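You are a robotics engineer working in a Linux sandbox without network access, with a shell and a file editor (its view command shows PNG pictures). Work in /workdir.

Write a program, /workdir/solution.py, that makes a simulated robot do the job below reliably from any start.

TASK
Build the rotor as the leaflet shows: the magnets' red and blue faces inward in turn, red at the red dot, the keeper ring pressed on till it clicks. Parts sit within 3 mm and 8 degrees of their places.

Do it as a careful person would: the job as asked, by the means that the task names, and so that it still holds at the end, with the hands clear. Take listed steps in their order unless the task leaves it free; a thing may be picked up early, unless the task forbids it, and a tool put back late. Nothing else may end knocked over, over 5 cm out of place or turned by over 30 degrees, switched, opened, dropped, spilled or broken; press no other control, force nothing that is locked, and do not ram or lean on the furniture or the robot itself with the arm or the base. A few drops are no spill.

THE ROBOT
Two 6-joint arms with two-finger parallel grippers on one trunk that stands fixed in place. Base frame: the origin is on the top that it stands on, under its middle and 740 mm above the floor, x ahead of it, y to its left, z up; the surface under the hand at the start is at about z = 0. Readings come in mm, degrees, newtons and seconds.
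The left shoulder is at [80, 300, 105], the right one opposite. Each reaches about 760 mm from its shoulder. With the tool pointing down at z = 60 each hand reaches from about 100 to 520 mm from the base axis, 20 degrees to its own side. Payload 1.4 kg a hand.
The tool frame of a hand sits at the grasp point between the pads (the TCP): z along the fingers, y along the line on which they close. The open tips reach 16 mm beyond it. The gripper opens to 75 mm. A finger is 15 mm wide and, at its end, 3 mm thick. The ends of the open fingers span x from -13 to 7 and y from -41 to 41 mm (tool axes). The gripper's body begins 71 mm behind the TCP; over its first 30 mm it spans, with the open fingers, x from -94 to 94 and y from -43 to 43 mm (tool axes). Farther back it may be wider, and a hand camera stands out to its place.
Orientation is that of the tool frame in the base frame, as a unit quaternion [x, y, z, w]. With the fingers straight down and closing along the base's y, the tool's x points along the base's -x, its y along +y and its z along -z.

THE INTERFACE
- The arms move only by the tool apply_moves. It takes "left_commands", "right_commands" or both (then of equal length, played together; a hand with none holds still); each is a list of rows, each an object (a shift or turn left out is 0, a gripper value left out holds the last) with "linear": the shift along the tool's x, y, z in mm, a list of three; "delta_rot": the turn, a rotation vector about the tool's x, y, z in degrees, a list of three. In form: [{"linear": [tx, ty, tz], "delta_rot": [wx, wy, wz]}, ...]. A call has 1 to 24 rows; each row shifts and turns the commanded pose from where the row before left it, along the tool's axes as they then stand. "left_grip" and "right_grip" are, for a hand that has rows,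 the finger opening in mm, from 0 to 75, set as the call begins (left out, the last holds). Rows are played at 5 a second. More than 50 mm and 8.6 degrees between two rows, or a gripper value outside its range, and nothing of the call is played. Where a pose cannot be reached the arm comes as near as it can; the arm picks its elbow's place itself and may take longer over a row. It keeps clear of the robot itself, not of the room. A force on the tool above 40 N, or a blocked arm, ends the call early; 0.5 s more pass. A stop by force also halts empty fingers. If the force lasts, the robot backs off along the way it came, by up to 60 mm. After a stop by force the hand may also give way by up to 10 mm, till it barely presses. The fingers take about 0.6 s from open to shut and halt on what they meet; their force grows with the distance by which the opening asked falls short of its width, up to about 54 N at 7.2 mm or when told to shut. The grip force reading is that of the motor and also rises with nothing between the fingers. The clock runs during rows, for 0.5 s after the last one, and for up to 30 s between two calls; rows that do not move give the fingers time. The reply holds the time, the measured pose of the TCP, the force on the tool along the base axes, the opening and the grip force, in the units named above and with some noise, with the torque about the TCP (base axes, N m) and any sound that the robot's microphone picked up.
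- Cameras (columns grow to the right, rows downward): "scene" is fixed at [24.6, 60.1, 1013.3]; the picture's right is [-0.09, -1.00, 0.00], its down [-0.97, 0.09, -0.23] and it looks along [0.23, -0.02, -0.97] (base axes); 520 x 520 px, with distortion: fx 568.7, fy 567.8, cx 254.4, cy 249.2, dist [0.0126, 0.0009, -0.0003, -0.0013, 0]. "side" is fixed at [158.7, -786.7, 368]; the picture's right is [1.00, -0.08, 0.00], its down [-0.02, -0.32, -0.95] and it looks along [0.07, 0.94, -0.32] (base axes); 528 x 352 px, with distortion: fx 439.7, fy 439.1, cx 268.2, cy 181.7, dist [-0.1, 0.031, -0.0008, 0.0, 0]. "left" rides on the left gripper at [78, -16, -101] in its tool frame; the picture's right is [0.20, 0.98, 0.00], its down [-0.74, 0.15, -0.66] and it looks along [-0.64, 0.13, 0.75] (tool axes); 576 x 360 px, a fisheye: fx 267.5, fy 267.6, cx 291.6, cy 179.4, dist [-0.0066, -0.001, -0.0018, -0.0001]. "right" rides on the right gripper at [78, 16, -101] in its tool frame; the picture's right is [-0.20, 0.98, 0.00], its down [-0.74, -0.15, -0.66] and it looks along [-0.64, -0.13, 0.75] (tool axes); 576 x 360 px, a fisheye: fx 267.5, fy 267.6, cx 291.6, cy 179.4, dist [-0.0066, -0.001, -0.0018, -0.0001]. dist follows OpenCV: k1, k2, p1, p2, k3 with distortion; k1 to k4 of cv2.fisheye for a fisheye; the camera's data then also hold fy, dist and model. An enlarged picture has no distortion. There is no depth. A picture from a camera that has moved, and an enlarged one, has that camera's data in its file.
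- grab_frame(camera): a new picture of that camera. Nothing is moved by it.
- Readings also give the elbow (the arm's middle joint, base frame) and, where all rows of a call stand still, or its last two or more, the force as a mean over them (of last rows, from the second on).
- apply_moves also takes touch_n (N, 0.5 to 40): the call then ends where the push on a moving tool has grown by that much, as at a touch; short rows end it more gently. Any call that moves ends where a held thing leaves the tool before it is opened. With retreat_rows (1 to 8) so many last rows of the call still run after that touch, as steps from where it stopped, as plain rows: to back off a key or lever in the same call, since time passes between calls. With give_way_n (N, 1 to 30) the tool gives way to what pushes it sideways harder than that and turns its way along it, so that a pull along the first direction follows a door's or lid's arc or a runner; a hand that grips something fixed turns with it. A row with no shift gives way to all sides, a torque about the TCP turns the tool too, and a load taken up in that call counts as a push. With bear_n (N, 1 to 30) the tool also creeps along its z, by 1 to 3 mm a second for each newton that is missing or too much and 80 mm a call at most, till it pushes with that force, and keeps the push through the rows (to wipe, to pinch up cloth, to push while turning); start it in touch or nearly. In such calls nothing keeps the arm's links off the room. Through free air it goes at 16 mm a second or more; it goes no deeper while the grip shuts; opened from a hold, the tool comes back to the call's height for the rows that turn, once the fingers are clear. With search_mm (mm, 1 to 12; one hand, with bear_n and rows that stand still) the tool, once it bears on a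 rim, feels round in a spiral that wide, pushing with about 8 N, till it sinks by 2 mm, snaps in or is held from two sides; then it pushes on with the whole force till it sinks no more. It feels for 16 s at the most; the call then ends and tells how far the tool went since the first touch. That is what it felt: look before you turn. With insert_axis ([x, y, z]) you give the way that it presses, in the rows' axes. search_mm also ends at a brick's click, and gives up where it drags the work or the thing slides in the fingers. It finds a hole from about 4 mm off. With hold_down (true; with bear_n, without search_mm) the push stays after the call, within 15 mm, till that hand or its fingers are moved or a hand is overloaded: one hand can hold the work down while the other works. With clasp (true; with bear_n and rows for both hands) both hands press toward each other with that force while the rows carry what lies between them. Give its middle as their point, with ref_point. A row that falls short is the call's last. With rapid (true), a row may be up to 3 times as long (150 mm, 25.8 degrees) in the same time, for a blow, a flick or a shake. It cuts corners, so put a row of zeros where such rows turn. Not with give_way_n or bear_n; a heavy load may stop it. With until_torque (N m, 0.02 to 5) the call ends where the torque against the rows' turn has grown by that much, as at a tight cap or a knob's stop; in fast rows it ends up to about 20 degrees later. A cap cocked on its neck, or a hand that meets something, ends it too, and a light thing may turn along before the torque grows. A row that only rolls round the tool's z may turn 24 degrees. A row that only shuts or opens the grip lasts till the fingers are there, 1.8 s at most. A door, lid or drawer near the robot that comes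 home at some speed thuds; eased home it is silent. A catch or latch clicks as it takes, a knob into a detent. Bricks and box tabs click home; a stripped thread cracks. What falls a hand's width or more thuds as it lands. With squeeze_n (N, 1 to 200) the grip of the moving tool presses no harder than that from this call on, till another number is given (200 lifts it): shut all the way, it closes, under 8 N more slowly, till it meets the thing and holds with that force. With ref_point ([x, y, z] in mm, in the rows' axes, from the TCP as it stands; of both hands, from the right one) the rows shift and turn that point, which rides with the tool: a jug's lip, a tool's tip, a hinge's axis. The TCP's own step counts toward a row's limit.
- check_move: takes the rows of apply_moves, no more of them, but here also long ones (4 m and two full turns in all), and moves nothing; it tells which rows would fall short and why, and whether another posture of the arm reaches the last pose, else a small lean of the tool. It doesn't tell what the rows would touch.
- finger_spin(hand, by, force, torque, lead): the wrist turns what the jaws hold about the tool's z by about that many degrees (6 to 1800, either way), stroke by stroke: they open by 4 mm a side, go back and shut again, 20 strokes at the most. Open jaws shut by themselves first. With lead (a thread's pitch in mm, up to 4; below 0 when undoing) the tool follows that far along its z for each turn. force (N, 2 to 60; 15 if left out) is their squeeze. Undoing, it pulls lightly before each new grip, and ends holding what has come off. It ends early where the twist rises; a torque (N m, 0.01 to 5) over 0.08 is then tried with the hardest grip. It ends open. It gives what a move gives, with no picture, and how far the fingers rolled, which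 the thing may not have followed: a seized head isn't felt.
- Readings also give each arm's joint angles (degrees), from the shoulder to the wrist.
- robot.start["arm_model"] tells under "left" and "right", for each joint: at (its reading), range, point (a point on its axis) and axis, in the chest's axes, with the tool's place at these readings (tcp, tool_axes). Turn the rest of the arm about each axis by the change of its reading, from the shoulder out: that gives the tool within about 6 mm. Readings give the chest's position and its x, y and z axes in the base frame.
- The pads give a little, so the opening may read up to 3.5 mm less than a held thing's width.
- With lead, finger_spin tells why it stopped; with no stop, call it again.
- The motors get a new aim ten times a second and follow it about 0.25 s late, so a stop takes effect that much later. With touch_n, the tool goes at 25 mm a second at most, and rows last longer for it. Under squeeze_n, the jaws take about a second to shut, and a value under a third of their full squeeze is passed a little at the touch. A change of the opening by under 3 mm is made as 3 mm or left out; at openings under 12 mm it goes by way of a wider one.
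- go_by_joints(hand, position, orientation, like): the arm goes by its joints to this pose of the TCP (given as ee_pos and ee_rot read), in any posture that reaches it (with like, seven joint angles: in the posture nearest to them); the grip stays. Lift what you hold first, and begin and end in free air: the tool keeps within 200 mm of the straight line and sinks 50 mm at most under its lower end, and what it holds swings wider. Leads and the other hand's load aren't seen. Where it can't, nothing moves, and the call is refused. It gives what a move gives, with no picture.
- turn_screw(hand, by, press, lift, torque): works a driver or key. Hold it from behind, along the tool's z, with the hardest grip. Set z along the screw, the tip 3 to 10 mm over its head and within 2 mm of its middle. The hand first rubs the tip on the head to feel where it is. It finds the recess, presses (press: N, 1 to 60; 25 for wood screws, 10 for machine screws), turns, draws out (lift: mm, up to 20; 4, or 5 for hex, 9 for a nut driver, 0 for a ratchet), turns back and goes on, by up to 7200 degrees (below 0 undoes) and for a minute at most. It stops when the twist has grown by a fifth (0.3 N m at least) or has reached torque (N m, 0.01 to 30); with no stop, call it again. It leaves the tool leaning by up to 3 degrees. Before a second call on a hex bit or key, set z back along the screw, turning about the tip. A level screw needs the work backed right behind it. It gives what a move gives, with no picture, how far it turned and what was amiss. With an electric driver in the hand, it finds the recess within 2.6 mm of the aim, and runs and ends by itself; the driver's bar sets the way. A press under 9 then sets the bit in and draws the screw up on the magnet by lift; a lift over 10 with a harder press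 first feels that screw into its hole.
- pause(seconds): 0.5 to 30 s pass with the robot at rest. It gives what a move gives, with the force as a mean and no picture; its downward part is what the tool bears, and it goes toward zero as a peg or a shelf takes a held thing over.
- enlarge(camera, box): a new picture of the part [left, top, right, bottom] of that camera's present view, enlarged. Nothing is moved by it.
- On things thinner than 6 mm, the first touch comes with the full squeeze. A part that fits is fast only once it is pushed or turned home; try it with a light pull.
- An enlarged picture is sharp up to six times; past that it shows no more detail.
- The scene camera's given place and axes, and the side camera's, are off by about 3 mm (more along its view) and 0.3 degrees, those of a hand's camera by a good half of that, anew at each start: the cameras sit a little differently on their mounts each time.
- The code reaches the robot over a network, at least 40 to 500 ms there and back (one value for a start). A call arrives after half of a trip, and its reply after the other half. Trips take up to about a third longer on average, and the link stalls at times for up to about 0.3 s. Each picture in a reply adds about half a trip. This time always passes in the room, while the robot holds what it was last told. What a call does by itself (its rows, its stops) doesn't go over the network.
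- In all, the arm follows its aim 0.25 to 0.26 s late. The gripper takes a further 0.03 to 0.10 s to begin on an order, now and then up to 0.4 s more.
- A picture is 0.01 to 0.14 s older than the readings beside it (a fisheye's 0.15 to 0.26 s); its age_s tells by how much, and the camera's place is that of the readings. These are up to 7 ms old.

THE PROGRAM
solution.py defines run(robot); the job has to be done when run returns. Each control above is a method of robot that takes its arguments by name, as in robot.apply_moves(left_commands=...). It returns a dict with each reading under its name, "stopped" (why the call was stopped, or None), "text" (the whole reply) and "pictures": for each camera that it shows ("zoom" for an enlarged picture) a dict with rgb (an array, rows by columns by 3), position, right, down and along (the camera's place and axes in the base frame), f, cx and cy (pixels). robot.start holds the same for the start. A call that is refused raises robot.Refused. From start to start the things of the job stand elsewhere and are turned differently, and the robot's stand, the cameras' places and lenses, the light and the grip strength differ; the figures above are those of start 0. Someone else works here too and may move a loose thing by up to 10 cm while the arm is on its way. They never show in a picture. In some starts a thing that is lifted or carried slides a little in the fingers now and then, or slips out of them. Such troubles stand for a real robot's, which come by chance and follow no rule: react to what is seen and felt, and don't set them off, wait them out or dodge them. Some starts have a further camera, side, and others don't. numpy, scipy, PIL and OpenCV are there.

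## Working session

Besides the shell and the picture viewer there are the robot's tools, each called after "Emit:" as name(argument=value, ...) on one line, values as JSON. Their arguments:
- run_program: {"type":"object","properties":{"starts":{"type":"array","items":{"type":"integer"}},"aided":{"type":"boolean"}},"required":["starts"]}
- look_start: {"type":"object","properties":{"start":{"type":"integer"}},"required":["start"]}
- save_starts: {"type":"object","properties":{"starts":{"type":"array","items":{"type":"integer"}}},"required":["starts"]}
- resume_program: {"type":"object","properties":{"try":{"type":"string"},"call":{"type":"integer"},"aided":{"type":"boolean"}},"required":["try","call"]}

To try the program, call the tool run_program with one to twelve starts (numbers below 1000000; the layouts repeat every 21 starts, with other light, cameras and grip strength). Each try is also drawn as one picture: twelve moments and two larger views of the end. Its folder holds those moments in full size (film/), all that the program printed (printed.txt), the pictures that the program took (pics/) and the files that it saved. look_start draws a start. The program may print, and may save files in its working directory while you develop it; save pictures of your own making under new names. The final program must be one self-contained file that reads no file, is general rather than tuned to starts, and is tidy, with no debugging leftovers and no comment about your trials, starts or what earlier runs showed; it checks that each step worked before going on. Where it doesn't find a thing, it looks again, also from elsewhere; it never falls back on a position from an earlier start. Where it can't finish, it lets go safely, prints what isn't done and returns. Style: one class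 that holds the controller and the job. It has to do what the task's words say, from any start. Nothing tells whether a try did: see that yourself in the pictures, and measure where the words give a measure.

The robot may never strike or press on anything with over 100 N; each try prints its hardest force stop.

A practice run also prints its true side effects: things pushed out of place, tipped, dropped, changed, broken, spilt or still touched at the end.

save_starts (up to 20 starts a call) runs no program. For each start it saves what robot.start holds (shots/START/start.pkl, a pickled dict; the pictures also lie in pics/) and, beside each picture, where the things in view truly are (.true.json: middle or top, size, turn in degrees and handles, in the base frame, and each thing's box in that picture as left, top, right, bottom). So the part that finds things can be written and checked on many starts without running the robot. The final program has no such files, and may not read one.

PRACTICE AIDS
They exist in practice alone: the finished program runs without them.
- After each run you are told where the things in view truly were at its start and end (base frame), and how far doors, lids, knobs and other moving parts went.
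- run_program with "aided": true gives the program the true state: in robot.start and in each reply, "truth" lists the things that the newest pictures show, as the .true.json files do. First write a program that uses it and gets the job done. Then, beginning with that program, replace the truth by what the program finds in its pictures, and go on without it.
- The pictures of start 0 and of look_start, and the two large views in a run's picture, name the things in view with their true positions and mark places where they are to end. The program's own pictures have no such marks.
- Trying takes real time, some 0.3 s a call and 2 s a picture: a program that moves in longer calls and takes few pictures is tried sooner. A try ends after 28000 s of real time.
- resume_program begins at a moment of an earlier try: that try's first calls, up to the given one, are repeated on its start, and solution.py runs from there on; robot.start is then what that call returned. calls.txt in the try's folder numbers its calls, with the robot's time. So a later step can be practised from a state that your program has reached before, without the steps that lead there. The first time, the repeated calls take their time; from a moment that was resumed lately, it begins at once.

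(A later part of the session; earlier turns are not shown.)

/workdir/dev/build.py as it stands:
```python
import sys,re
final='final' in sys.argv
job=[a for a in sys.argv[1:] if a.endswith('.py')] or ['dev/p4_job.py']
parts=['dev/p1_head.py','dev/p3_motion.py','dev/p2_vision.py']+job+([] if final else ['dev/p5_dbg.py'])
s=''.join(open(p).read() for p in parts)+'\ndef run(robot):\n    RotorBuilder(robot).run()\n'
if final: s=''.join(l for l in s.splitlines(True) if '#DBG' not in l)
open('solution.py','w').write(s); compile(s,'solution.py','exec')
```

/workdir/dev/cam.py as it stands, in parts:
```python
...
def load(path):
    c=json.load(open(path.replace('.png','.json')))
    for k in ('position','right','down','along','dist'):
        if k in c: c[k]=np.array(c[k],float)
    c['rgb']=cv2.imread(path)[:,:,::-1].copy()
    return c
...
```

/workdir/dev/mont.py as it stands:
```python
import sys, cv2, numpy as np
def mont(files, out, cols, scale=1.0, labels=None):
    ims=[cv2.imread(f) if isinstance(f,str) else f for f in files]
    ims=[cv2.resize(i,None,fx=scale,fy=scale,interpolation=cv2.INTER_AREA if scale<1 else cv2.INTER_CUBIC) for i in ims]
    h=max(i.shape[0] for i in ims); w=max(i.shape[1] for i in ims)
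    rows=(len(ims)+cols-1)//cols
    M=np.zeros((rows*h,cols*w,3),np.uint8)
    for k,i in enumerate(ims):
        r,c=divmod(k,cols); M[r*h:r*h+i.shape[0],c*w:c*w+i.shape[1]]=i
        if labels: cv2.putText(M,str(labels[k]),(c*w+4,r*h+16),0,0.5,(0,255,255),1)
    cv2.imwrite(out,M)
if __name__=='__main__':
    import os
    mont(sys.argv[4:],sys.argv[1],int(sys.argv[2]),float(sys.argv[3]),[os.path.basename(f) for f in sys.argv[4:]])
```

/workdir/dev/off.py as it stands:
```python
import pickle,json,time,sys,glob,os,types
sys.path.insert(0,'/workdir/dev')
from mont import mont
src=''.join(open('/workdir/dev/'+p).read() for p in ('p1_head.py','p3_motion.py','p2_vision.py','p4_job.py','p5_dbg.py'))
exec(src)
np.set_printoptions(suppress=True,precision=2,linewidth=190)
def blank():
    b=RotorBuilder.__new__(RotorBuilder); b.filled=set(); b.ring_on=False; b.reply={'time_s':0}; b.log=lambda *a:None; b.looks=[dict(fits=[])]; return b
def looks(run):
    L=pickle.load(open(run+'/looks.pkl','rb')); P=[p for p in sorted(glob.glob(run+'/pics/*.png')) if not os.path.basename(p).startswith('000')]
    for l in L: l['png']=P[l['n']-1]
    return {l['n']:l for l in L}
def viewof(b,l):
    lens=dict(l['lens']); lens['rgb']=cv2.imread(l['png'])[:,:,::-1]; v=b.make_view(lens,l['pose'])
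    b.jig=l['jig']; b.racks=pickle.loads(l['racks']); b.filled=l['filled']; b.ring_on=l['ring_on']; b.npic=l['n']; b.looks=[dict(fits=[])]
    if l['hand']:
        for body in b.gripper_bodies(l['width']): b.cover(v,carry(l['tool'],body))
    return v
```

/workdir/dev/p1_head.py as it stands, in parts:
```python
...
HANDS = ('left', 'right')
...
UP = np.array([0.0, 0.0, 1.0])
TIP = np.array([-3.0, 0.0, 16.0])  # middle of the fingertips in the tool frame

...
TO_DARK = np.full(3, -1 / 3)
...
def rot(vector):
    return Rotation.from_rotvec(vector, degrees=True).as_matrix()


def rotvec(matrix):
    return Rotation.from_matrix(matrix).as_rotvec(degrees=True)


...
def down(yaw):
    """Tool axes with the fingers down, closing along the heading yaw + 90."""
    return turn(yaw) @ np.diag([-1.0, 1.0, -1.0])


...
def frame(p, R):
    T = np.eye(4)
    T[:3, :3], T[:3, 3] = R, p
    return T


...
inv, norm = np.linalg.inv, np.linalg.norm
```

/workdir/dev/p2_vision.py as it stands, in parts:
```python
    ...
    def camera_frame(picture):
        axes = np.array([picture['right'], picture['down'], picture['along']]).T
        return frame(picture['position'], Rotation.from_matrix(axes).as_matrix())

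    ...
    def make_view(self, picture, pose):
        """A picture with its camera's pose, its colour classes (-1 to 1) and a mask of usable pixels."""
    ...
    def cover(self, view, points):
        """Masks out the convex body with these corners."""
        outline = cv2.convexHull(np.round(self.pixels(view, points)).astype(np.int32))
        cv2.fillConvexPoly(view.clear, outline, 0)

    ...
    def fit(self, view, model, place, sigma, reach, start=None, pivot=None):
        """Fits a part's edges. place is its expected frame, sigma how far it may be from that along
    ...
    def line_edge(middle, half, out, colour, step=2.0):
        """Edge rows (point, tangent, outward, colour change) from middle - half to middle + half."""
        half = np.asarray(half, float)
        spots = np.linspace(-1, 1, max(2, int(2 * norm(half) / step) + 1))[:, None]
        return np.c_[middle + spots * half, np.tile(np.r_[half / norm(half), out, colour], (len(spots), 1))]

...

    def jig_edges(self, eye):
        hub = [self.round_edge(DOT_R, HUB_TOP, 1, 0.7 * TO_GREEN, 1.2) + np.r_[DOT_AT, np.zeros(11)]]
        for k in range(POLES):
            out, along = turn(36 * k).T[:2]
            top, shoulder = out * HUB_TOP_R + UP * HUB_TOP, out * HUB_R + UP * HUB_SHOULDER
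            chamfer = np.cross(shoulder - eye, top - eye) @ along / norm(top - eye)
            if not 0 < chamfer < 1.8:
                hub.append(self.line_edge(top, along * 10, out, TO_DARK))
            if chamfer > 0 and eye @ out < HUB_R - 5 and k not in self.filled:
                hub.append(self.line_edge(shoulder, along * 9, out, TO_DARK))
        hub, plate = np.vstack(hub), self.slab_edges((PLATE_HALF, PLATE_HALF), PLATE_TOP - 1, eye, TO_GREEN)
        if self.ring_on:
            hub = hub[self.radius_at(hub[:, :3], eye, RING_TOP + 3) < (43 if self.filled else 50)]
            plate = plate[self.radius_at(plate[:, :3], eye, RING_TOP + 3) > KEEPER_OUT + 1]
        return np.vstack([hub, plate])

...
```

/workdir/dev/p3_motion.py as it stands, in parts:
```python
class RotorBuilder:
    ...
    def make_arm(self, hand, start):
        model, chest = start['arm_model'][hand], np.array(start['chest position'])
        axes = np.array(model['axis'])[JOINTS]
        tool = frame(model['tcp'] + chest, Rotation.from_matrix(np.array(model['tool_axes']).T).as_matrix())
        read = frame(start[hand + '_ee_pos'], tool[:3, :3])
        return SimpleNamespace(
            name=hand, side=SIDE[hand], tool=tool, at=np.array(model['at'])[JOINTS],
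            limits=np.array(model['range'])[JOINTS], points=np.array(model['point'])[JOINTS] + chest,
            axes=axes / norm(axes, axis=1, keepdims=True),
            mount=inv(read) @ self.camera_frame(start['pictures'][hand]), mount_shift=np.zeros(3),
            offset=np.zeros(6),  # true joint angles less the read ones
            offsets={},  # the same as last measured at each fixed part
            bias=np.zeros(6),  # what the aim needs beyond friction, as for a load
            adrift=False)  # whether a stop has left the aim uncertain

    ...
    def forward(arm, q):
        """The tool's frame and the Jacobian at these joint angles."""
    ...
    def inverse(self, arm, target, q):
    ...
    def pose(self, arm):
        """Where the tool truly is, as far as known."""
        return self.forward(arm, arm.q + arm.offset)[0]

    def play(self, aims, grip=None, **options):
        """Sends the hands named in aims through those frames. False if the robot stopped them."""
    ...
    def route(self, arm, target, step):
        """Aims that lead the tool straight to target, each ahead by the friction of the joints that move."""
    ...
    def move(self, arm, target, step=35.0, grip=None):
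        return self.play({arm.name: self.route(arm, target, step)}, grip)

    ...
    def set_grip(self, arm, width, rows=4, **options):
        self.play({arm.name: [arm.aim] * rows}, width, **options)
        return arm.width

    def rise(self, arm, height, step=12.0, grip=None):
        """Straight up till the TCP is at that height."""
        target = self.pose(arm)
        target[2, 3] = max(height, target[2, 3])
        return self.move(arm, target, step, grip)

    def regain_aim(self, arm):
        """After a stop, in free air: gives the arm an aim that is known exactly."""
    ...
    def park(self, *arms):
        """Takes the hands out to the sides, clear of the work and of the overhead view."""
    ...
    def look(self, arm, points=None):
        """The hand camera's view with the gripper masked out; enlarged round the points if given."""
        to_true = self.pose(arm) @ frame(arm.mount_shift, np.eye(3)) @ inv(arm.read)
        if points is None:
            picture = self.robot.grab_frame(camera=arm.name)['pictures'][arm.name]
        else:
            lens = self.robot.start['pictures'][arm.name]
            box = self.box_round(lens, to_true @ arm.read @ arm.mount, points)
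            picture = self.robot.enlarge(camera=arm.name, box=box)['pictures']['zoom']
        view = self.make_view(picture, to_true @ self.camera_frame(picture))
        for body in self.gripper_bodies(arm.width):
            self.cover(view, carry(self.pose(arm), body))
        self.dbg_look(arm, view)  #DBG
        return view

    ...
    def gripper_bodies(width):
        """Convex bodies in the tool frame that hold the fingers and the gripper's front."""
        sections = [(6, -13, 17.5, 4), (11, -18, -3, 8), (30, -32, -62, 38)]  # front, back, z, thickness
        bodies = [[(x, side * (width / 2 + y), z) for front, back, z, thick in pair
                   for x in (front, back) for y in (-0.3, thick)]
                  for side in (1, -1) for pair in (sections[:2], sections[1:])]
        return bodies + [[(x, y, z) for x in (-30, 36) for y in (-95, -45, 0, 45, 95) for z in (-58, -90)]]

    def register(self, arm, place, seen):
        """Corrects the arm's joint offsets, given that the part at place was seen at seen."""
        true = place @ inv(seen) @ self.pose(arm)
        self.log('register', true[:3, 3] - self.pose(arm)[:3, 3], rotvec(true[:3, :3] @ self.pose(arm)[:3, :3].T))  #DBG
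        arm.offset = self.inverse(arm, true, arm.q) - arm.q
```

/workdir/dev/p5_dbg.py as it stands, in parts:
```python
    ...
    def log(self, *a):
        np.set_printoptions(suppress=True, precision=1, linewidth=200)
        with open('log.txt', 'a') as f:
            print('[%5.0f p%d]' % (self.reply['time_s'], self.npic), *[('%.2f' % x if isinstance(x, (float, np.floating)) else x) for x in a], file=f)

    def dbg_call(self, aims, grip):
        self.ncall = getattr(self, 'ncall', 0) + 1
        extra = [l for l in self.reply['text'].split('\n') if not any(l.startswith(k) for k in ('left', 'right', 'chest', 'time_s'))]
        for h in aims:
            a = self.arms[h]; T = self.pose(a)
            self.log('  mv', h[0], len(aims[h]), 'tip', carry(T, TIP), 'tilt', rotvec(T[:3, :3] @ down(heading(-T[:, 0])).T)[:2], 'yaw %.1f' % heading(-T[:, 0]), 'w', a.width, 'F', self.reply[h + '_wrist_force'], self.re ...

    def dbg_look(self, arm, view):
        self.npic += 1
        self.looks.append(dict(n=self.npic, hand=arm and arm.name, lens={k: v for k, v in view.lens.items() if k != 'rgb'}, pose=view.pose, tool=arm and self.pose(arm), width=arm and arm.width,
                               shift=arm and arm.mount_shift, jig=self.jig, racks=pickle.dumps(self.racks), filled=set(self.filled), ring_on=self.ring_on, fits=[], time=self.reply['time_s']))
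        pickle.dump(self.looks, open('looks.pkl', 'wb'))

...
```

```bash
cd /workdir; ls runs/009_start0 runs/009_start0/pics | head -70; cat runs/009_start0/log.txt | cut -c1-230; head -c 2500 runs/009_start0/calls.txt
```

```text
runs/009_start0:
calls.txt
film
film.png
fit_002_0.jpg
fit_006_0.jpg
fit_011_0.jpg
fit_012_0.jpg
fit_013_0.jpg
fit_015_0.jpg
log.txt
looks.pkl
pics
printed.txt
solution.py

runs/009_start0/pics:
000_left.json
000_left.png
000_right.json
000_right.png
000_scene.json
000_scene.png
000_side.json
000_side.png
002_scene.json
002_scene.png
003_zoom.json
003_zoom.png
004_zoom.json
004_zoom.png
005_zoom.json
005_zoom.png
006_zoom.json
006_zoom.png
009_right.json
009_right.png
011_zoom.json
011_zoom.png
014_zoom.json
014_zoom.png
015_zoom.json
015_zoom.png
016_zoom.json
016_zoom.png
019_left.json
019_left.png
022_left.json
022_left.png
024_left.json
024_left.png
030_left.json
030_left.png
033_left.json
033_left.png
036_left.json
036_left.png
037_zoom.json
037_zoom.png
[    3 p0]   mv l 10 tip [249.9 523.9 132.6] tilt [-0.   0.4] yaw 45.0 w 75.00 F [-1.4, -1.9, -2.0] 
[    3 p0]   mv r 10 tip [ 249.7 -522.8  131.2] tilt [0.2 0.7] yaw -44.9 w 75.00 F [-2.6, 1.3, -0.1] 
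[    3 p2] fit [-0.7 -1.7  0.  -0.   0.   0. ] q 0.79 n 401
[    3 p2] rack 0.95 [241.3 257.3   0. ]
[    3 p2] rack 0.95 [ 241.3 -194.7    0. ]
[    3 p2] ring 0.91 [386. 302.   0.]
[    3 p2] keeper 1.00 [ 368. -204.    0.]
[   12 p5]   mv r 18 tip [316.3  -8.6 104.6] tilt [0.7 0.8] yaw 38.3 w 75.00 F [-1.8, -1.8, -0.6] 
[   12 p6] fit [ -1.2 -11.7   5.1   0.1   3.4  -0.7] q 0.96 n 311
[   12 p6] register [ 1.4 11.7 -5. ] [-0.1 -3.4  0.7]
[   16 p6]   mv r 14 tip [ 248.4 -369.5  101.1] tilt [-0.1  0.7] yaw -6.8 w 75.00 F [-0.3, 1.6, -0.1] 
[   20 p7]   mv r 9 tip [ 179.2 -552.5  132.8] tilt [0.8 0.8] yaw -51.7 w 75.00 F [-0.7, 2.9, -0.8] 
[   26 p10]   mv l 17 tip [321.4  29.6 103.4] tilt [-0.3  1. ] yaw -45.0 w 75.00 F [-3.2, 3.8, -1.9] 
[   26 p11] fit [-3.2 -3.5  1.8  0.1 -0.4 -3.5] q 0.96 n 337
[   26 p11] register [ 3.   3.7 -1.8] [-0.1  0.4  3.5]
[   32 p11]   mv l 20 tip [332.6 303.1  75.7] tilt [ 0.4 -0.1] yaw -90.0 w 39.90 F [2.7, -0.7, 0.8] 
[   32 p11] settle 0 [0.6 1.  0.7] bias [0. 0. 0. 0. 0. 0.]
[   32 p12] 0.82 [378. 304.   0.]
[   32 p12] fit [-6.8  0.6 -2.5  0.3  0.3 -0. ] q 0.80 n 240
[   32 p12] register [ 6.4 -0.1  2.3] [-0.3 -0.3  0. ]
[   34 p12]   mv l 5 tip [331.1 300.5  46.1] tilt [0.  0.7] yaw -90.3 w 39.90 F [-0.9, -0.8, 0.7] 
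[   34 p12] settle 1 [-0.7 -1.5 -1.9] bias [-0.1 -0.2  0.1 -0.1  0.   0. ]
[   34 p13] 0.86 [384. 300.   0.]
[   34 p13] fit [-0.5 -2.1 -0.4  0.1  0.1 -0. ] q 0.77 n 219
[   34 p13] register [0.4 2.2 0.4] [-0.1 -0.1  0. ]
[   36 p13]   mv l 2 tip [331.7 302.8  42.2] tilt [0.1 0.1] yaw -90.0 w 39.90 F [0.8, 0.5, 0.1] 
[   38 p13]   mv l 2 tip [332.3 302.2  41.7] tilt [-0.1 -0.1] yaw -90.0 w 39.90 F [2.9, 0.0, 0.8] 
[   38 p13] settle 2 [ 0.3  0.3 -0.3] bias [-0.  -0.2  0.1 -0.1  0.   0.1]
[   40 p13]   mv l 6 tip [331.5 302.6  16.7] tilt [0.1 0.3] yaw -90.0 w 39.90 F [0.4, -0.2, 1.2] 
[   42 p13]   mv l 6 tip [332.3 303.2  15.4] tilt [ 0.3 -0.3] yaw -89.7 w 6.30 F [0.9, -0.1, -1.0] 
[   46 p14]   mv l 11 tip [320.  300.3  61.4] tilt [-0.9  3.1] yaw -90.1 w 6.30 F [0.8, -0.3, -6.8] 
[   46 p15] fit [ 0.3 -1.5 -0.4  0.3 -0.1 -0. ] q 0.71 n 154
[   51 p15]   mv l 17 tip [262.5  33.3  58.4] tilt [0.6 2.6] yaw -90.3 w 6.30 F [-1.8, 3.5, -6.8] 
[   51 p17] [{'name': 'steel rotor ring', 'centre': [312.0, 30.0, 55.0], 'size': [126.0, 126.0, 30.0], 'yaw': 142.0, 'tilt': 3, 'foot_top_z': [36.0, 74.0]}, {'name': 'rotor magnet', 'centre': [235.0, 335.0, 20.0], 'size': [24.0, 5
1 2.9 s apply_moves
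2 3.3 s grab_frame
3 4.5 s enlarge
4 6.0 s enlarge
5 6.6 s enlarge
6 7.3 s enlarge
7 11.8 s apply_moves
8 12.3 s grab_frame
9 16.4 s apply_moves
10 16.8 s enlarge
11 19.7 s apply_moves
12 20.1 s enlarge
13 20.8 s enlarge
14 21.4 s enlarge
15 26.0 s apply_moves
16 26.4 s grab_frame
17 31.6 s apply_moves
18 32.0 s grab_frame
19 34.2 s apply_moves
20 34.6 s grab_frame
21 36.2 s apply_moves
22 37.5 s apply_moves
23 39.7 s apply_moves
24 42.0 s apply_moves
25 42.4 s grab_frame
26 45.8 s apply_moves
27 46.2 s grab_frame
28 50.8 s apply_moves
29 51.2 s grab_frame
30 51.8 s enlarge
31 53.9 s pause
```

View /workdir/start0/pics/000_scene.png

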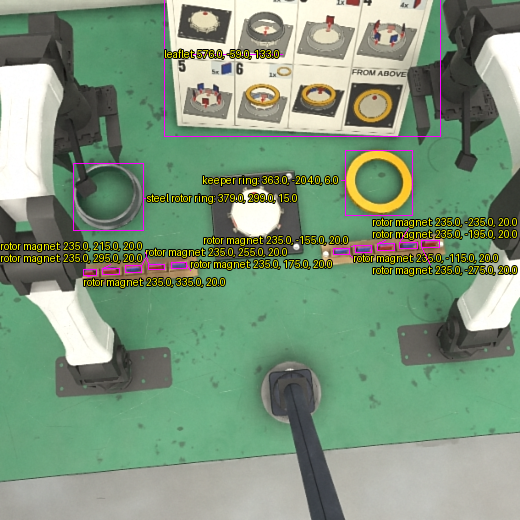

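```bash
cd /workdir; python3 dev/mont.py dev/m.png 2 1.0 runs/009_start0/pics/019_left.png runs/009_start0/pics/024_left.png runs/009_start0/pics/036_left.png runs/009_start0/pics/009_right.png; python3 -c "
import cv2
a=cv2.imread('runs/009_start0/pics/011_zoom.png'); print(a.shape); cv2.imwrite('dev/m2.png',a)"
```

```text
(354, 528, 3)
```

View /workdir/dev/m.png

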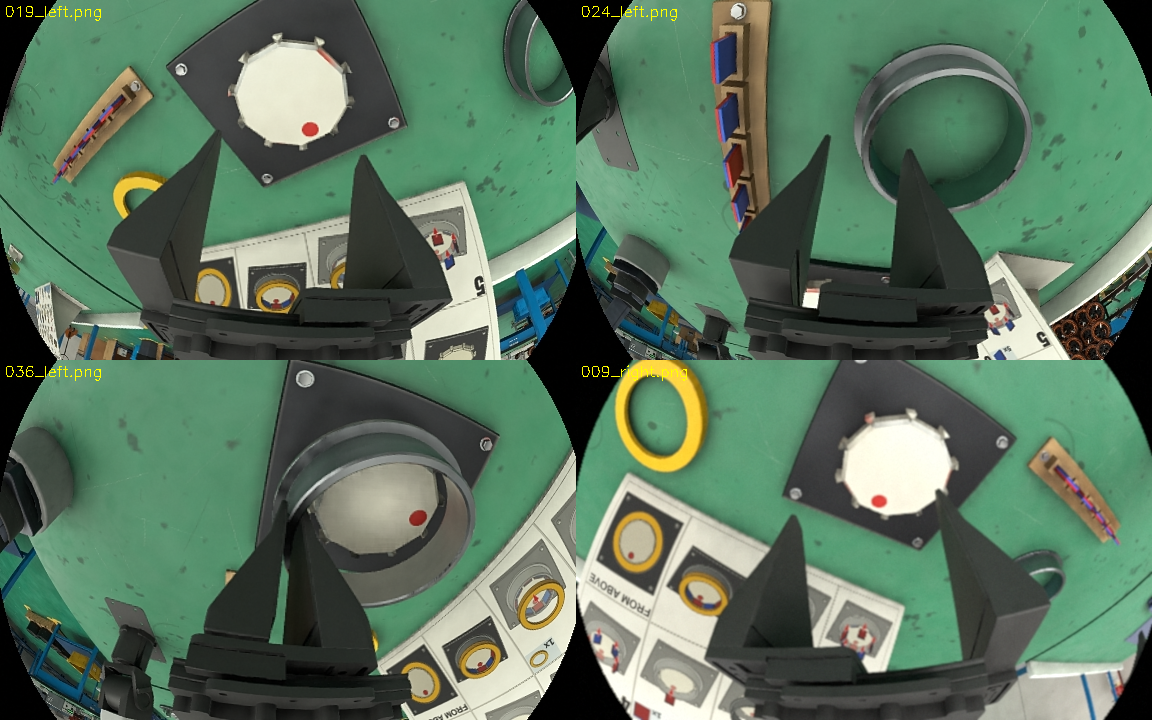

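View /workdir/dev/m2.png

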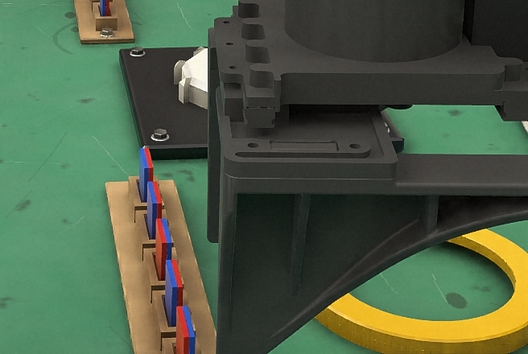

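```bash
cd /workdir; python3 - <<'E'
import re
p='dev/p1_head.py'; s=open(p).read()
s=s.replace("TIP = np.array([-3.0, 0.0, 16.0])","TIP = np.array([0.0, 0.0, 16.0])")
open(p,'w').write(s)
p='dev/p3_motion.py'; s=open(p).read()
s=s.replace("self.camera_frame(start['pictures'][hand]), mount_shift=np.zeros(3),","self.camera_frame(start['pictures'][hand]),\n            mount_fix=np.eye(4),  # how the camera truly sits, as told by the fingers in its picture")
s=s.replace("to_true = self.pose(arm) @ frame(arm.mount_shift, np.eye(3)) @ inv(arm.read)","to_true = self.pose(arm) @ arm.mount_fix @ inv(arm.read)")
a=s.index("        sections = [(6, -13"); b=s.index("    def register(")
s=s[:a]+'''        sections = [(6.5, -6.5, 16.5, 3.5), (7, -24, -4, 7), (7.5, -45, -28, 15), (10, -70, -56, 36)]
        bodies = [[(x, side * (width / 2 + y), z) for front, back, z, thick in pair
                   for x in (front, back) for y in (-0.4, thick)]
                  for side in (1, -1) for pair in zip(sections, sections[1:])]
        return bodies + [[(x, y + dy, z) for x in (-60, 14) for dy in (0, 22) for z in (-54, -90)]
                         for y in range(-66, 66, 22)]

    def calibrate_camera(self, arm):
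        """Finds how the hand's camera sits from the edges of the open fingers."""
        view = self.make_view(self.robot.start['pictures'][arm.name], arm.mount)
        seen, quality = self.fit(view, lambda eye: self.finger_edges(arm.width), np.eye(4),
                                 [1.5, 1.5, 1.5, 0.05, 0.05, 0.05], 3)
        if quality > 0.5:
            arm.mount_fix = inv(seen)

'''+s[b:]
open(p,'w').write(s)
p='dev/p2_vision.py'; s=open(p).read()
a=s.index("    def jig_edges(")
s=s[:a]+'''    def finger_edges(self, width):
        """The outline of the dark fingers in the tool frame."""
        edges = []
        for side in (1, -1):
            for start, end, out in (((5.5, 0, 16), (-5.5, 0, 16), (0, -1, 1)), ((-5.5, 0, 16), (-22.7, 0, -4), (0, -1, 0)),
                                    ((5.8, 2.8, 15), (5.85, 7.4, -11.2), (0, 1, 0)),
                                    ((5.85, 7.4, -11.2), (6.2, 14, -28), (0, 1, 0)),
                                    ((5.5, 0.3, 16), (5.5, 2.2, 16), (1, 0, 1))):
                start, end, out = np.add([start, end, out], [[0, width / 2, 0]] * 2 + [[0, 0, 0]]) * [1, side, 1]
                half = (end - start) * 0.38
                edges.append(self.line_edge((start + end) / 2, half, out, -TO_DARK, min(1.5, norm(half) / 2.1)))
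        return np.vstack(edges)

'''+s[a:]
open(p,'w').write(s)
p='dev/p5_dbg.py'; s=open(p).read()
s=s.replace("shift=arm and arm.mount_shift","shift=arm and arm.mount_fix")
s=s.replace("""extra = [l for l in self.reply['text'].split('\\n') if not any(l.startswith(k) for k in ('left', 'right', 'chest', 'time_s'))]""",
"""extra = [l for l in self.reply['text'].split('\\n') if l.split(':')[0] not in self.reply]""")
open(p,'w').write(s)
E
cat > dev/t_fing2.py <<'E'
exec(open('dev/off.py').read())
b=blank(); b.dbg_fit=lambda *a:None
R=[];ims=[]
for i in range(20):
    st=pickle.load(open(f'shots/{i}/start.pkl','rb'))
    for h in HANDS:
        arm=b.make_arm(h,st); v=b.make_view(st['pictures'][h],arm.mount)
        seen,q=b.fit(v,lambda e:b.finger_edges(75),np.eye(4),[1.5,1.5,1.5,.05,.05,.05],3)
        R.append(np.r_[seen[:3,3],q])
        if i in(0,):
            v.pose=inv(seen)@v.pose
            for body in b.gripper_bodies(75): b.cover(v,np.array(body))
            im=v.rgb.astype(np.uint8)[:,:,::-1].copy()
            cv2.drawContours(im,cv2.findContours(v.clear.astype(np.uint8),cv2.RETR_LIST,cv2.CHAIN_APPROX_NONE)[0],-1,(0,255,255),1); ims.append(im)
R=np.array(R); print(R.reshape(20,8)); print(R.std(0)); mont(ims,'dev/m.png',2)
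E
python3 dev/t_fing2.py
```

```text
[[-0.71  0.12 -0.07  1.   -0.78 -1.49 -1.17  0.92]
 [-0.17 -0.22  0.02  0.53 -0.22 -0.44 -0.02  0.23]
 [ 0.65  0.47 -1.29  1.    1.92  0.34  0.11  1.  ]
 [-1.68  0.53  0.42  1.   -1.3  -0.32 -0.82  1.  ]
 [ 0.29 -0.01  0.24  0.24 -0.44 -0.85 -0.63  0.96]
 [ 0.33 -0.31 -1.17  0.98  0.25  0.02 -1.21  1.  ]
 [-0.32  1.38 -0.97  0.89  1.68 -0.78  0.05  1.  ]
 [-0.55 -0.49  0.9   0.91 -0.4   0.93 -0.47  1.  ]
 [-0.04 -1.64  0.55  0.72 -0.35 -0.79 -1.09  1.  ]
 [ 0.62  1.75  0.29  1.   -0.6   1.21 -0.23  1.  ]
 [-1.09 -0.64  0.62  0.85 -1.   -0.5  -0.1   1.  ]
 [-1.04 -0.1   0.44  1.   -0.84  1.45  0.1   1.  ]
 [-0.62  0.49  1.01  1.    0.57  1.36  0.22  1.  ]
 [ 1.21 -0.24  0.61  0.56 -0.84 -1.62  0.56  1.  ]
 [ 0.13 -0.16 -0.2   1.    0.9  -1.71 -0.47  1.  ]
 [ 0.4   0.3   0.16  0.5  -2.15 -0.53  0.14  1.  ]
 [ 1.48 -1.28  0.46  1.   -0.17 -1.99 -0.44  1.  ]
 [-0.44  0.2  -1.44  0.89 -0.19  0.09  0.61  1.  ]
 [ 0.15 -0.81  0.48  0.88  1.33  0.72 -0.63  0.97]
 [-0.07  1.22  1.16  1.    1.51  0.79  0.51  1.  ]]
[0.91 0.94 0.68 0.2 ]
```

View /workdir/dev/m.png

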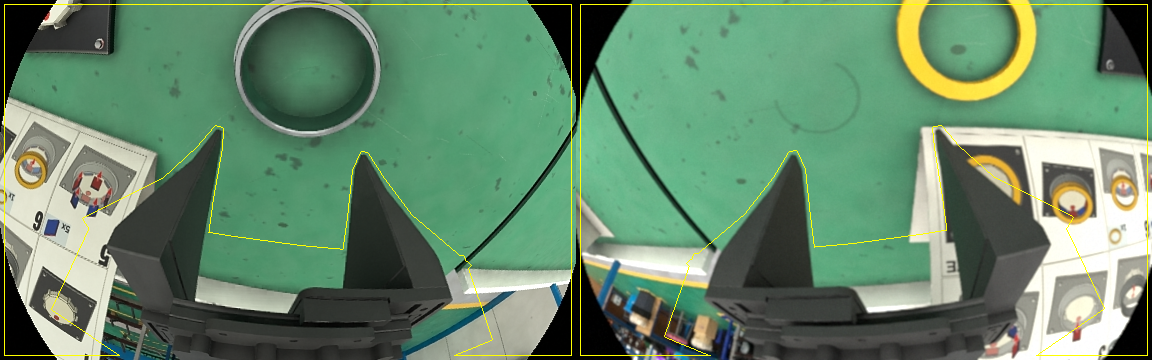

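```bash
cd /workdir; python3 dev/mont.py dev/m.png 3 0.6 shots/1/pics/000_right.png shots/4/pics/000_left.png shots/15/pics/000_left.png
```

```text
(no output)
```

View /workdir/dev/m.png

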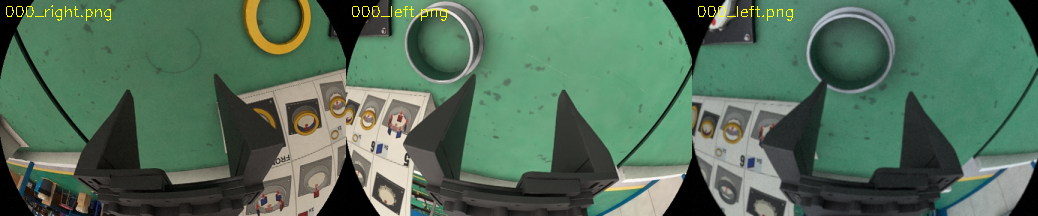

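```bash
cd /workdir; cat > dev/t_fing2.py <<'E'
exec(open('dev/off.py').read())
b=blank(); b.dbg_fit=lambda *a:None
for sig,reach in (([2,2,2,.2,.2,.2],3),([3,3,3,.2,.2,.2],6)):
  R=[]
  for i in range(20):
    st=pickle.load(open(f'shots/{i}/start.pkl','rb'))
    for h in HANDS:
        arm=b.make_arm(h,st); v=b.make_view(st['pictures'][h],arm.mount)
        seen,q=b.fit(v,lambda e:b.finger_edges(75),np.eye(4),sig,reach)
        R.append(np.r_[seen[:3,3],q])
  R=np.array(R); print(R[[2,3,8,26,30,16]].ravel()); print(R.std(0),np.sort(R[:,3])[:8])
E
python3 dev/t_fing2.py
```

```text
[-1.66  1.01  2.05  1.    0.18 -1.22  0.37  0.3   0.38 -0.14  0.39  0.24  2.14 -0.97 -0.71  0.9   0.39  0.32  0.18  0.5  -0.52 -1.86  2.14  1.  ]
[1.03 0.99 0.99 0.17] [0.24 0.3  0.5  0.88 0.89 0.89 0.89 0.9 ]
[-1.85  1.03  2.62  1.    2.55 -2.76 -0.59  1.    2.83 -2.68 -1.07  1.    2.21 -1.   -0.9   0.9  -1.2   1.76  1.53  0.86 -0.89 -1.92  3.17  1.  ]
[1.25 1.18 1.23 0.04] [0.86 0.88 0.89 0.89 0.9  0.9  0.94 0.96]
```

```bash
cd /workdir; sed -i 's/\[1.5, 1.5, 1.5, 0.05, 0.05, 0.05\], 3)/[3, 3, 3, 0.2, 0.2, 0.2], 6)/' dev/p3_motion.py
cat > dev/x1.py <<'E'
    def at_tip(self, p, yaw):
        R = down(yaw)
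        return frame(np.asarray(p) - R @ TIP, R)

    def diff(self, arm, what):
        d = inv(arm.aim) @ arm.read
        self.log(what, 'read-aim', arm.read[:3, 3] - arm.aim[:3, 3], rotvec(arm.read[:3, :3] @ arm.aim[:3, :3].T), 'q', arm.q)

    def run(self):
        self.park(*self.arms.values())
        arm = self.arms['right']
        self.diff(arm, 'park')
        target = self.at_tip([321, 30, 105], 45)
        frames = self.route(arm, target, 42)
        rows, aim = [], arm.aim
        for T in frames:
            step, aim = inv(aim) @ T, T
            rows.append({'linear': step[:3, 3].tolist(), 'delta_rot': rotvec(step[:3, :3]).tolist()})
            self.log(T[:3, 3], step[:3, 3], rotvec(step[:3, :3]))
        self.log(self.robot.check_move(right_commands=rows)['text'])
        self.play({'right': frames}); self.log(self.reply['text'][-900:])
        self.diff(arm, 'jig')
        arm.aim = arm.read; arm.adrift = True
        self.regain_aim(arm); self.diff(arm, 'regain'); self.log(self.reply['text'][-300:])
        self.move(arm, self.at_tip([300, -330, 100], 0), 42); self.diff(arm, 'mv')
        self.move(arm, self.at_tip([150, -100, 30], 0), 42); self.diff(arm, 'mv')
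        self.set_grip(arm, 0)
        ok = self.play({'right': self.route(arm, self.at_tip([150, -100, -30], 0), 5)}, touch_n=6); self.diff(arm, 'touch')
        self.rise(arm, 60); self.diff(arm, 'rise')
        self.move(arm, self.at_tip([300, -330, 100], 0), 42); self.diff(arm, 'mv')
        self.regain_aim(arm); self.diff(arm, 'regain')
        self.move(arm, self.at_tip([150, -100, 30], 0), 42); self.diff(arm, 'mv')
        self.play({'right': [arm.aim] * 20}, bear_n=15); self.diff(arm, 'bear')
        self.rise(arm, 60); self.diff(arm, 'rise')
        self.move(arm, self.at_tip([300, -330, 100], 0), 42); self.diff(arm, 'mv')

E
python3 dev/build.py dev/x1.py
```

```text
(no output)
```

Emit:
run_program(starts=[0])

```text
start 0: the program ran to its end; ended at 48 s after 15 calls; force stops 0; side effects: none; picture: runs/010_start0/film.png
truly, at the start (base frame, mm): steel rotor ring middle [379.0, 299.0, 15.0], turned 144.0 degrees; rotor magnet middle [235.0, 335.0, 20.0], turned -90.0 degrees; rotor magnet middle [235.0, 295.0, 20.0], turned -90.0 degrees; rotor magnet middle [235.0, 255.0, 20.0], turned 90.0 degrees; rotor magnet middle [235.0, 215.0, 20.0], turned -90.0 degrees; rotor magnet middle [235.0, 175.0, 20.0], turned 90.0 degrees; rotor magnet middle [235.0, -115.0, 20.0], turned 90.0 degrees; rotor magnet middle [235.0, -155.0, 20.0], turned 90.0 degrees; rotor magnet middle [235.0, -195.0, 20.0], turned -90.0 degrees; rotor magnet middle [235.0, -235.0, 20.0], turned 90.0 degrees; rotor magnet middle [235.0, -275.0, 20.0], turned -90.0 degrees; keeper ring middle [363.0, -204.0, 6.0], turned 174.0 degrees; leaflet middle [576.0, -59.0, 133.0], turned -98.0 degrees
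truly, at the end (base frame, mm): steel rotor ring middle [379.0, 299.0, 15.0], turned 144.0 degrees; rotor magnet middle [235.0, 335.0, 20.0], turned -90.0 degrees; rotor magnet middle [235.0, 295.0, 20.0], turned -90.0 degrees; rotor magnet middle [235.0, 255.0, 20.0], turned 90.0 degrees; rotor magnet middle [235.0, 215.0, 20.0], turned -90.0 degrees; rotor magnet middle [235.0, 175.0, 20.0], turned 90.0 degrees; rotor magnet middle [235.0, -115.0, 20.0], turned 90.0 degrees; rotor magnet middle [235.0, -155.0, 20.0], turned 90.0 degrees; rotor magnet middle [235.0, -195.0, 20.0], turned -90.0 degrees; rotor magnet middle [235.0, -235.0, 20.0], turned 90.0 degrees; rotor magnet middle [235.0, -275.0, 20.0], turned -90.0 degrees; keeper ring middle [363.0, -204.0, 6.0], turned 174.0 degrees; leaflet middle [576.0, -59.0, 133.0], turned -98.0 degrees
```

```bash
cd /workdir; cut -c1-420 runs/010_start0/log.txt
```

```text
[    3 p0]   mv l 10 tip [247.8 521.8 132.6] tilt [-0.   0.4] yaw 45.0 w 75.00 F [-1.4, -1.9, -2.0] 
[    3 p0]   mv r 10 tip [ 247.6 -520.7  131.2] tilt [0.2 0.7] yaw -44.9 w 75.00 F [-2.6, 1.3, -0.1] 
[    3 p0] park read-aim [ 0.4  1.6 -0.6] [-0.2 -0.4 -0.1] q [-48.8  14.3  83.5  82.8  90.4  -3.9]
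[    3 p0] [ 252.8 -489.   147.6] [19.6 27.4  0.3] [-0.1 -1.5 -5.4]
[    3 p0] [ 257.2 -457.8  145.9] [16.5 26.9  1.4] [-0.1 -0.1 -4.3]
[    3 p0] [ 261.2 -426.9  144.2] [14.5 27.6  1.4] [-0.2 -0.1 -5. ]
[    3 p0] [ 265.1 -396.   142.6] [12.1 28.8  1.5] [-0.2 -0.  -5. ]
[    3 p0] [ 269.  -364.9  141. ] [ 9.7 29.7  1.5] [-0.2 -0.  -5. ]
[    3 p0] [ 272.7 -334.1  139.5] [ 7.1 30.2  1.5] [-0.2  0.  -5. ]
[    3 p0] [ 276.8 -303.5  135.7] [ 4.1 30.6  4. ] [ 0.   0.7 -5. ]
[    3 p0] [ 284.7 -272.5  133.6] [-2.3 31.9  2.2] [ 0.   0.2 -5. ]
[    3 p0] [ 288.3 -241.3  132.1] [-0.8 31.3  1.8] [ 0.  0. -5.]
[    3 p0] [ 291.8 -210.2  130.4] [-3.5 31.1  1.8] [ 0.  0. -5.]
[    3 p0] [ 295.4 -179.3  128.7] [-6.2 30.6  1.9] [ 0.  0. -5.]
[    3 p0] [ 295.2 -150.5  127.8] [-4.8 28.4  1.1] [ 0.3  1.  -5. ]
[    3 p0] [ 298.8 -120.7  126.1] [-11.2  27.9   1.5] [ 0.1  0.1 -5.7]
[    3 p0] [302.6 -90.3 124.3] [-14.3  27.1   1.6] [ 0.1 -0.  -5.2]
[    3 p0] [306.4 -59.8 122.4] [-16.7  25.8   1.6] [ 0.1 -0.  -5. ]
[    3 p0] [310.2 -29.3 120.6] [-18.9  24.2   1.6] [ 0. -0. -5.]
[    3 p0] [314.    1.1 118.7] [-20.9  22.5   1.6] [ 0. -0. -5.]
[    3 p0] [317.7  31.4 116.7] [-22.6  20.5   1.7] [ 0. -0. -5.]
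[    3 p0] [317.7  31.4 116.7] [ 0. -0. -0.] [0. 0. 0.]
[    3 p0] right hand would fall short: row 17, 18 (row 17: joint 4 at its end (1 is at the shoulder); short by 11.0 mm and 2.0 degrees; no clear posture reaches the last pose from here; it does with the tool turned by [15.0, 0.0, 0.0] degrees about the base axes)
[    8 p0]   mv r 19 tip [312.5  -9.3 105.5] tilt [0.6 1. ] yaw 38.5 w 75.00 F [-4.9, -5.5, -3.3] 
[    8 p0] pos: [247.9, 521.9, 148.6]
left_ee_rot: [-0.383, 0.924, 0.001, -0.003]
left_wrist_force: [-1.1, -2.2, -1.0]
left_moment: [0.02, -0.04, 0.0]
left_gripper_width: 75.0
left_gripper_force: 0.1
left_joint angles: [-48.9, 14.2, 0.0, 83.2, 82.8, 90.3, -3.8]
left_elbow: [116.0, 364.0, 360.9]
right_ee_pos: [312.8, -9.5, 121.5]
right_ee_rot: [-0.33, 0.944, 0.008, -0.006]
right_wrist_force: [-4.9, -5.5, -3.3]
right_moment: [0.06, -0.02, -0.01]
right_gripper_width: 75.0
right_gripper_force: 0.1
right_joint angles: [47.5, 37.7, 0.0, 55.2, 87.3, 88.9, 8.9]
right_elbow: [183.0, -165.9, 314.0]
right hand out of reach, approached as far as the arm can: row 17 (row 17: joint 4 at its end (1 is at the shoulder); short by 11.0 mm and 2.0 degrees)
right joints allow a turn about the tool's z of: [110.0, -130.0]
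chest position: [0.1, -0.0, 105.0]
chest axes: [[1.0, 0.0, 0.0], [0.0, 1.0, 0.0], [0.0, 0.0, 1.0]]
[    8 p0] jig read-aim [ -4.9 -40.9   4.8] [ 0.9 -0.1 -7.2] q [47.5 37.7 55.2 87.3 88.9  8.9]
[    9 p0] regain read-aim [0.5 0.  0. ] [ 0.1 -0.1 -0. ] q [47.4 37.6 55.3 87.1 88.8  8.9]
[    9 p0] rce: [1.9, 1.1, 1.0]
right_moment: [0.05, 0.0, -0.01]
right_gripper_width: 75.0
right_gripper_force: 0.2
right_joint angles: [47.4, 37.6, 0.0, 55.3, 87.1, 88.8, 8.9]
right_elbow: [183.0, -167.0, 313.9]
chest position: [0.1, -0.0, 105.0]
chest axes: [[1.0, 0.0, 0.0], [0.0, 1.0, 0.0], [0.0, 0.0, 1.0]]
[   12 p0]   mv r 12 tip [ 300.3 -333.1  101. ] tilt [-0.3 -0.2] yaw -0.1 w 75.00 F [1.8, 1.4, 1.4] 
[   12 p0] mv read-aim [0.3 0.2 1.9] [ 0.2  0.1 -0.3] q [ -6.5   2.8 103.5  73.4  90.3  -6.3]
[   17 p0]   mv r 21 tip [ 147.4 -100.9   28.2] tilt [-0.3  1. ] yaw 0.2 w 75.00 F [-0.6, -1.7, -1.3] 
[   17 p0] mv read-aim [-2.1 -5.8 -0.5] [-0.7  0.6  0.4] q [ 56.1  -3.3 126.7  57.4  89.3  55.9]
[   19 p0]   mv r 4 tip [148.  -99.4  28.3] tilt [-0.2  0.9] yaw -0.0 w 0.00 F [-0.6, -1.0, -0.6] 
[   22 p0]   mv r 13 tip [ 147.8 -100.7    2.6] tilt [-0.5  0.7] yaw -0.1 w 0.00 F [0.2, -0.5, 0.1] stopped in row 7 (right hand): the force on the tool changed by as much as was asked; the commanded pose now lies on the row's line, as far along as the tool got
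[   22 p0] touch read-aim [0. 0. 0.] [0. 0. 0.] q [ 56.3  -1.  130.7  51.   89.7  56.4]
[   24 p0]   mv r 5 tip [ 147.8 -102.9   44.1] tilt [-0.7  0.6] yaw -0.0 w 0.00 F [-0.3, -0.4, -1.2] 
[   24 p0] rise read-aim [-0.4 -2.7 -4.9] [-0.9  0.3  0.1] q [ 56.2  -4.7 124.2  61.5  89.9  56.2]
[   29 p0]   mv r 21 tip [ 299.1 -331.2  100.7] tilt [-0.9  0.5] yaw 0.1 w 0.00 F [-2.1, 0.6, -1.5] 
[   29 p0] mv read-aim [-0.4  1.7  2.1] [-0.7 -0.6 -0. ] q [ -5.7   3.1 103.4  73.9  91.   -5.8]
[   30 p0] regain read-aim [-0.1  2.   2. ] [-0.7 -0.6 -0. ] q [ -5.6   3.2 103.3  73.9  91.   -5.7]
[   35 p0]   mv r 21 tip [ 147.4 -100.1   25.3] tilt [-0.9  0.3] yaw -0.0 w 0.00 F [-0.7, -2.6, -0.3] 
[   35 p0] mv read-aim [-2.3 -4.8 -3.4] [-1.3 -0.1  0.2] q [ 56.9  -2.9 126.9  56.9  90.2  56.9]
[   40 p0]   mv r 20 tip [150.9 -93.4   1.6] tilt [ 0.1 -0.5] yaw -0.0 w 0.00 F [1.6, -2.3, 16.7] 
[   40 p0] bear read-aim [0. 0. 0.] [0. 0. 0.] q [ 57.1  -0.3 130.1  49.9  90.3  57.1]
[   42 p0]   mv r 5 tip [150.  -96.2  26.6] tilt [-0.2  0. ] yaw -0.1 w 0.00 F [0.5, -0.4, -2.6] 
[   42 p0] rise read-aim [ -1.2  -3.3 -22.5] [-1.   0.9 -0.1] q [ 56.8  -2.7 126.4  56.6  90.1  56.9]
[   47 p0]   mv r 21 tip [ 298.2 -330.8   80.5] tilt [-0.6  0.9] yaw -0.2 w 0.00 F [-2.8, 0.7, -1.4] 
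[   47 p0] mv read-aim [ -1.3  -0.3 -18. ] [-1.1 -0.  -0.4] q [ -5.8   3.8 107.3  69.7  90.7  -5.6]
```

```bash
cd /workdir; cat > dev/t_reach.py <<'E'
exec(open('dev/off.py').read())
b=blank()
for i in (0,1,5):
    st=pickle.load(open(f'shots/{i}/start.pkl','rb')); arm=b.make_arm('right',st)
    print(st['chest position'],arm.points[0],arm.points[1])
print(arm.limits, arm.points, arm.axes, arm.at, arm.tool)
print(st['arm_model']['right']['range'])
for lean in (0,5,10,15,20,30):
    row=[]
    for z in (10,20,38,50,65,80,100,130):
        best=0;q=arm.at
        for r in range(250,700,5):
            R=rot([0,-lean,0])@down(0); T=frame(np.array([80+r,-300,z])-R@TIP,R)
            q=b.inverse(arm,T,q)
            ok=norm(b.forward(arm,q)[0][:3,3]-T[:3,3])<.5 and min((q-arm.limits[:,0]).min(),(arm.limits[:,1]-q).min())>0
            if ok: best=r
        row.append(best)
    print(lean,row)
for r in (300,350,400,450,480,500,520):
    print(r,b.inverse(arm,frame([80+r,-300,38+16],down(0)),arm.at))
E
python3 dev/t_reach.py; python3 - <<'E'
import json,glob
for i in range(20):
    t=json.load(open(f'/workdir/shots/{i}/pics/000_scene.true.json'))
    t=t if isinstance(t,list) else t.get('things',t)
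    import pickle; st=pickle.load(open(f'/workdir/shots/{i}/start.pkl','rb'))
    g=lambda n:[x.get('centre') or x.get('middle') for x in t if n in x['name']]
    m=g('magnet'); ys=[p[1] for p in m]
    print(i,'ring',g('steel'),'keep',g('keeper'),'leaf',g('leaf'),'mag',min(ys),max(ys),set(p[0] for p in m),st['chest position'])
E
```

```text
[0.1, -0.0, 105.0] [  60.1 -300.    64.1] [  80.1 -299.8  105. ]
[0.2, -0.0, 105.1] [  60.2 -300.    64.2] [  80.2 -299.8  105.1]
[-0.0, -0.2, 104.8] [  60.  -300.2   63.9] [  80.  -300.   104.8]
[[-148.  173.]
 [ -88.  118.]
 [   2.  175.]
 [ -88.   88.]
 [   2.  178.]
 [-118.  118.]] [[  60.  -300.2   63.9]
 [  80.  -300.   104.8]
 [ 196.1 -298.9  341.9]
 [ 447.8 -296.6  359. ]
 [ 485.5 -296.2  284.1]
 [ 445.2 -296.1  249.7]] [[ 0.    0.    1.  ]
 [-0.01  1.    0.  ]
 [-0.01  1.    0.  ]
 [-0.01  1.    0.  ]
 [-1.   -0.01  0.02]
 [-0.02  0.01 -1.  ]] [ 0.53 26.1  73.78 81.49 89.22  0.55] [[  -1.      0.     -0.02  398.  ]
 [   0.      1.      0.01 -294.4 ]
 [   0.02    0.01   -1.    119.8 ]
 [   0.      0.      0.      1.  ]]
[[-148.0, 173.0], [-88.0, 118.0], [0.0, 0.0], [2.0, 175.0], [-88.0, 88.0], [2.0, 178.0], [-118.0, 118.0]]
0 [440, 435, 425, 420, 405, 395, 375, 330]
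5 [465, 460, 455, 445, 435, 425, 410, 375]
10 [490, 485, 475, 470, 465, 455, 440, 415]
15 [510, 505, 500, 495, 490, 480, 470, 450]
20 [535, 530, 525, 520, 515, 505, 495, 475]
30 [580, 580, 575, 570, 560, 555, 545, 530]
300 [ 0.04 21.79 94.71 63.49 90.01  0.04]
350 [ 0.03 33.   78.02 68.97 90.01  0.03]
400 [ 0.03 46.63 55.27 78.09 90.01  0.03]
450 [ 0.03 68.86 14.1  97.04 90.01  0.03]
480 [ 0.02 70.09 13.78 96.13 90.    0.02]
500 [ 0.03 70.62 13.78 95.62 89.99  0.02]
520 [ 0.03 70.99 13.78 95.3  89.97  0.02]
0 ring [[379.0, 299.0, 15.0]] keep [[363.0, -204.0, 6.0]] leaf [[576.0, -59.0, 133.0]] mag -275.0 335.0 {235.0} [0.1, -0.0, 105.0]
1 ring [[383.0, 314.0, 15.0]] keep [[368.0, -128.0, 6.0]] leaf [[586.0, -23.0, 133.0]] mag -225.0 385.0 {235.0} [0.2, -0.0, 105.1]
2 ring [[396.0, 283.0, 15.0]] keep [[381.0, -209.0, 6.0]] leaf [[611.0, 14.0, 133.0]] mag -275.0 335.0 {235.0} [-0.1, -0.1, 104.9]
3 ring [[393.0, 279.0, 15.0]] keep [[384.0, -113.0, 6.0]] leaf [[641.0, -6.0, 133.0]] mag -225.0 385.0 {235.0} [0.1, 0.0, 104.8]
4 ring [[405.0, 173.0, 15.0]] keep [[383.0, -213.0, 6.0]] leaf [[627.0, -52.0, 133.0]] mag -325.0 285.0 {235.0} [0.0, -0.1, 104.8]
5 ring [[391.0, 259.0, 15.0]] keep [[345.0, -175.0, 6.0]] leaf [[617.0, -69.0, 133.0]] mag -275.0 335.0 {235.0} [-0.0, -0.2, 104.8]
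6 ring [[414.0, 278.0, 15.0]] keep [[459.0, -154.0, 6.0]] leaf [[644.0, 189.0, 133.0]] mag -225.0 385.0 {235.0} [-0.0, -0.0, 105.2]
7 ring [[405.0, 254.0, 15.0]] keep [[393.0, -185.0, 6.0]] leaf [[637.0, 61.0, 133.0]] mag -275.0 335.0 {235.0} [-0.1, -0.2, 104.9]
8 ring [[388.0, 207.0, 15.0]] keep [[356.0, -275.0, 6.0]] leaf [[577.0, -160.0, 133.0]] mag -325.0 285.0 {235.0} [0.1, -0.2, 105.0]
9 ring [[366.0, 214.0, 15.0]] keep [[405.0, -187.0, 6.0]] leaf [[615.0, -102.0, 133.0]] mag -275.0 335.0 {235.0} [0.1, -0.1, 104.9]
10 ring [[357.0, 211.0, 15.0]] keep [[372.0, -178.0, 6.0]] leaf [[642.0, 12.0, 133.0]] mag -275.0 335.0 {235.0} [0.1, -0.1, 104.9]
11 ring [[369.0, 199.0, 15.0]] keep [[413.0, -166.0, 6.0]] leaf [[648.0, -45.0, 133.0]] mag -275.0 335.0 {235.0} [0.1, 0.0, 105.0]
12 ring [[357.0, 422.0, 15.0]] keep [[356.0, -85.0, 6.0]] leaf [[618.0, 14.0, 133.0]] mag -175.0 435.0 {235.0} [0.1, 0.1, 105.0]
13 ring [[412.0, 272.0, 15.0]] keep [[406.0, -172.0, 6.0]] leaf [[620.0, -57.0, 133.0]] mag -275.0 335.0 {235.0} [0.1, 0.1, 105.0]
14 ring [[379.0, 267.0, 15.0]] keep [[387.0, -170.0, 6.0]] leaf [[628.0, -91.0, 133.0]] mag -275.0 335.0 {235.0} [-0.1, -0.2, 104.8]
15 ring [[399.0, 268.0, 15.0]] keep [[393.0, -158.0, 6.0]] leaf [[628.0, -1.0, 133.0]] mag -275.0 335.0 {235.0} [-0.0, -0.0, 105.1]
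16 ring [[379.0, 251.0, 15.0]] keep [[350.0, -258.0, 6.0]] leaf [[618.0, -4.0, 133.0]] mag -275.0 335.0 {235.0} [0.1, 0.0, 105.0]
17 ring [[404.0, 231.0, 15.0]] keep [[388.0, -226.0, 6.0]] leaf [[651.0, -15.0, 133.0]] mag -275.0 335.0 {235.0} [0.1, -0.1, 105.1]
18 ring [[407.0, 242.0, 15.0]] keep [[387.0, -160.0, 6.0]] leaf [[625.0, -75.0, 133.0]] mag -275.0 335.0 {235.0} [-0.2, 0.1, 105.1]
19 ring [[387.0, 201.0, 15.0]] keep [[373.0, -232.0, 6.0]] leaf [[641.0, 165.0, 133.0]] mag -275.0 335.0 {235.0} [0.0, 0.1, 104.9]
```

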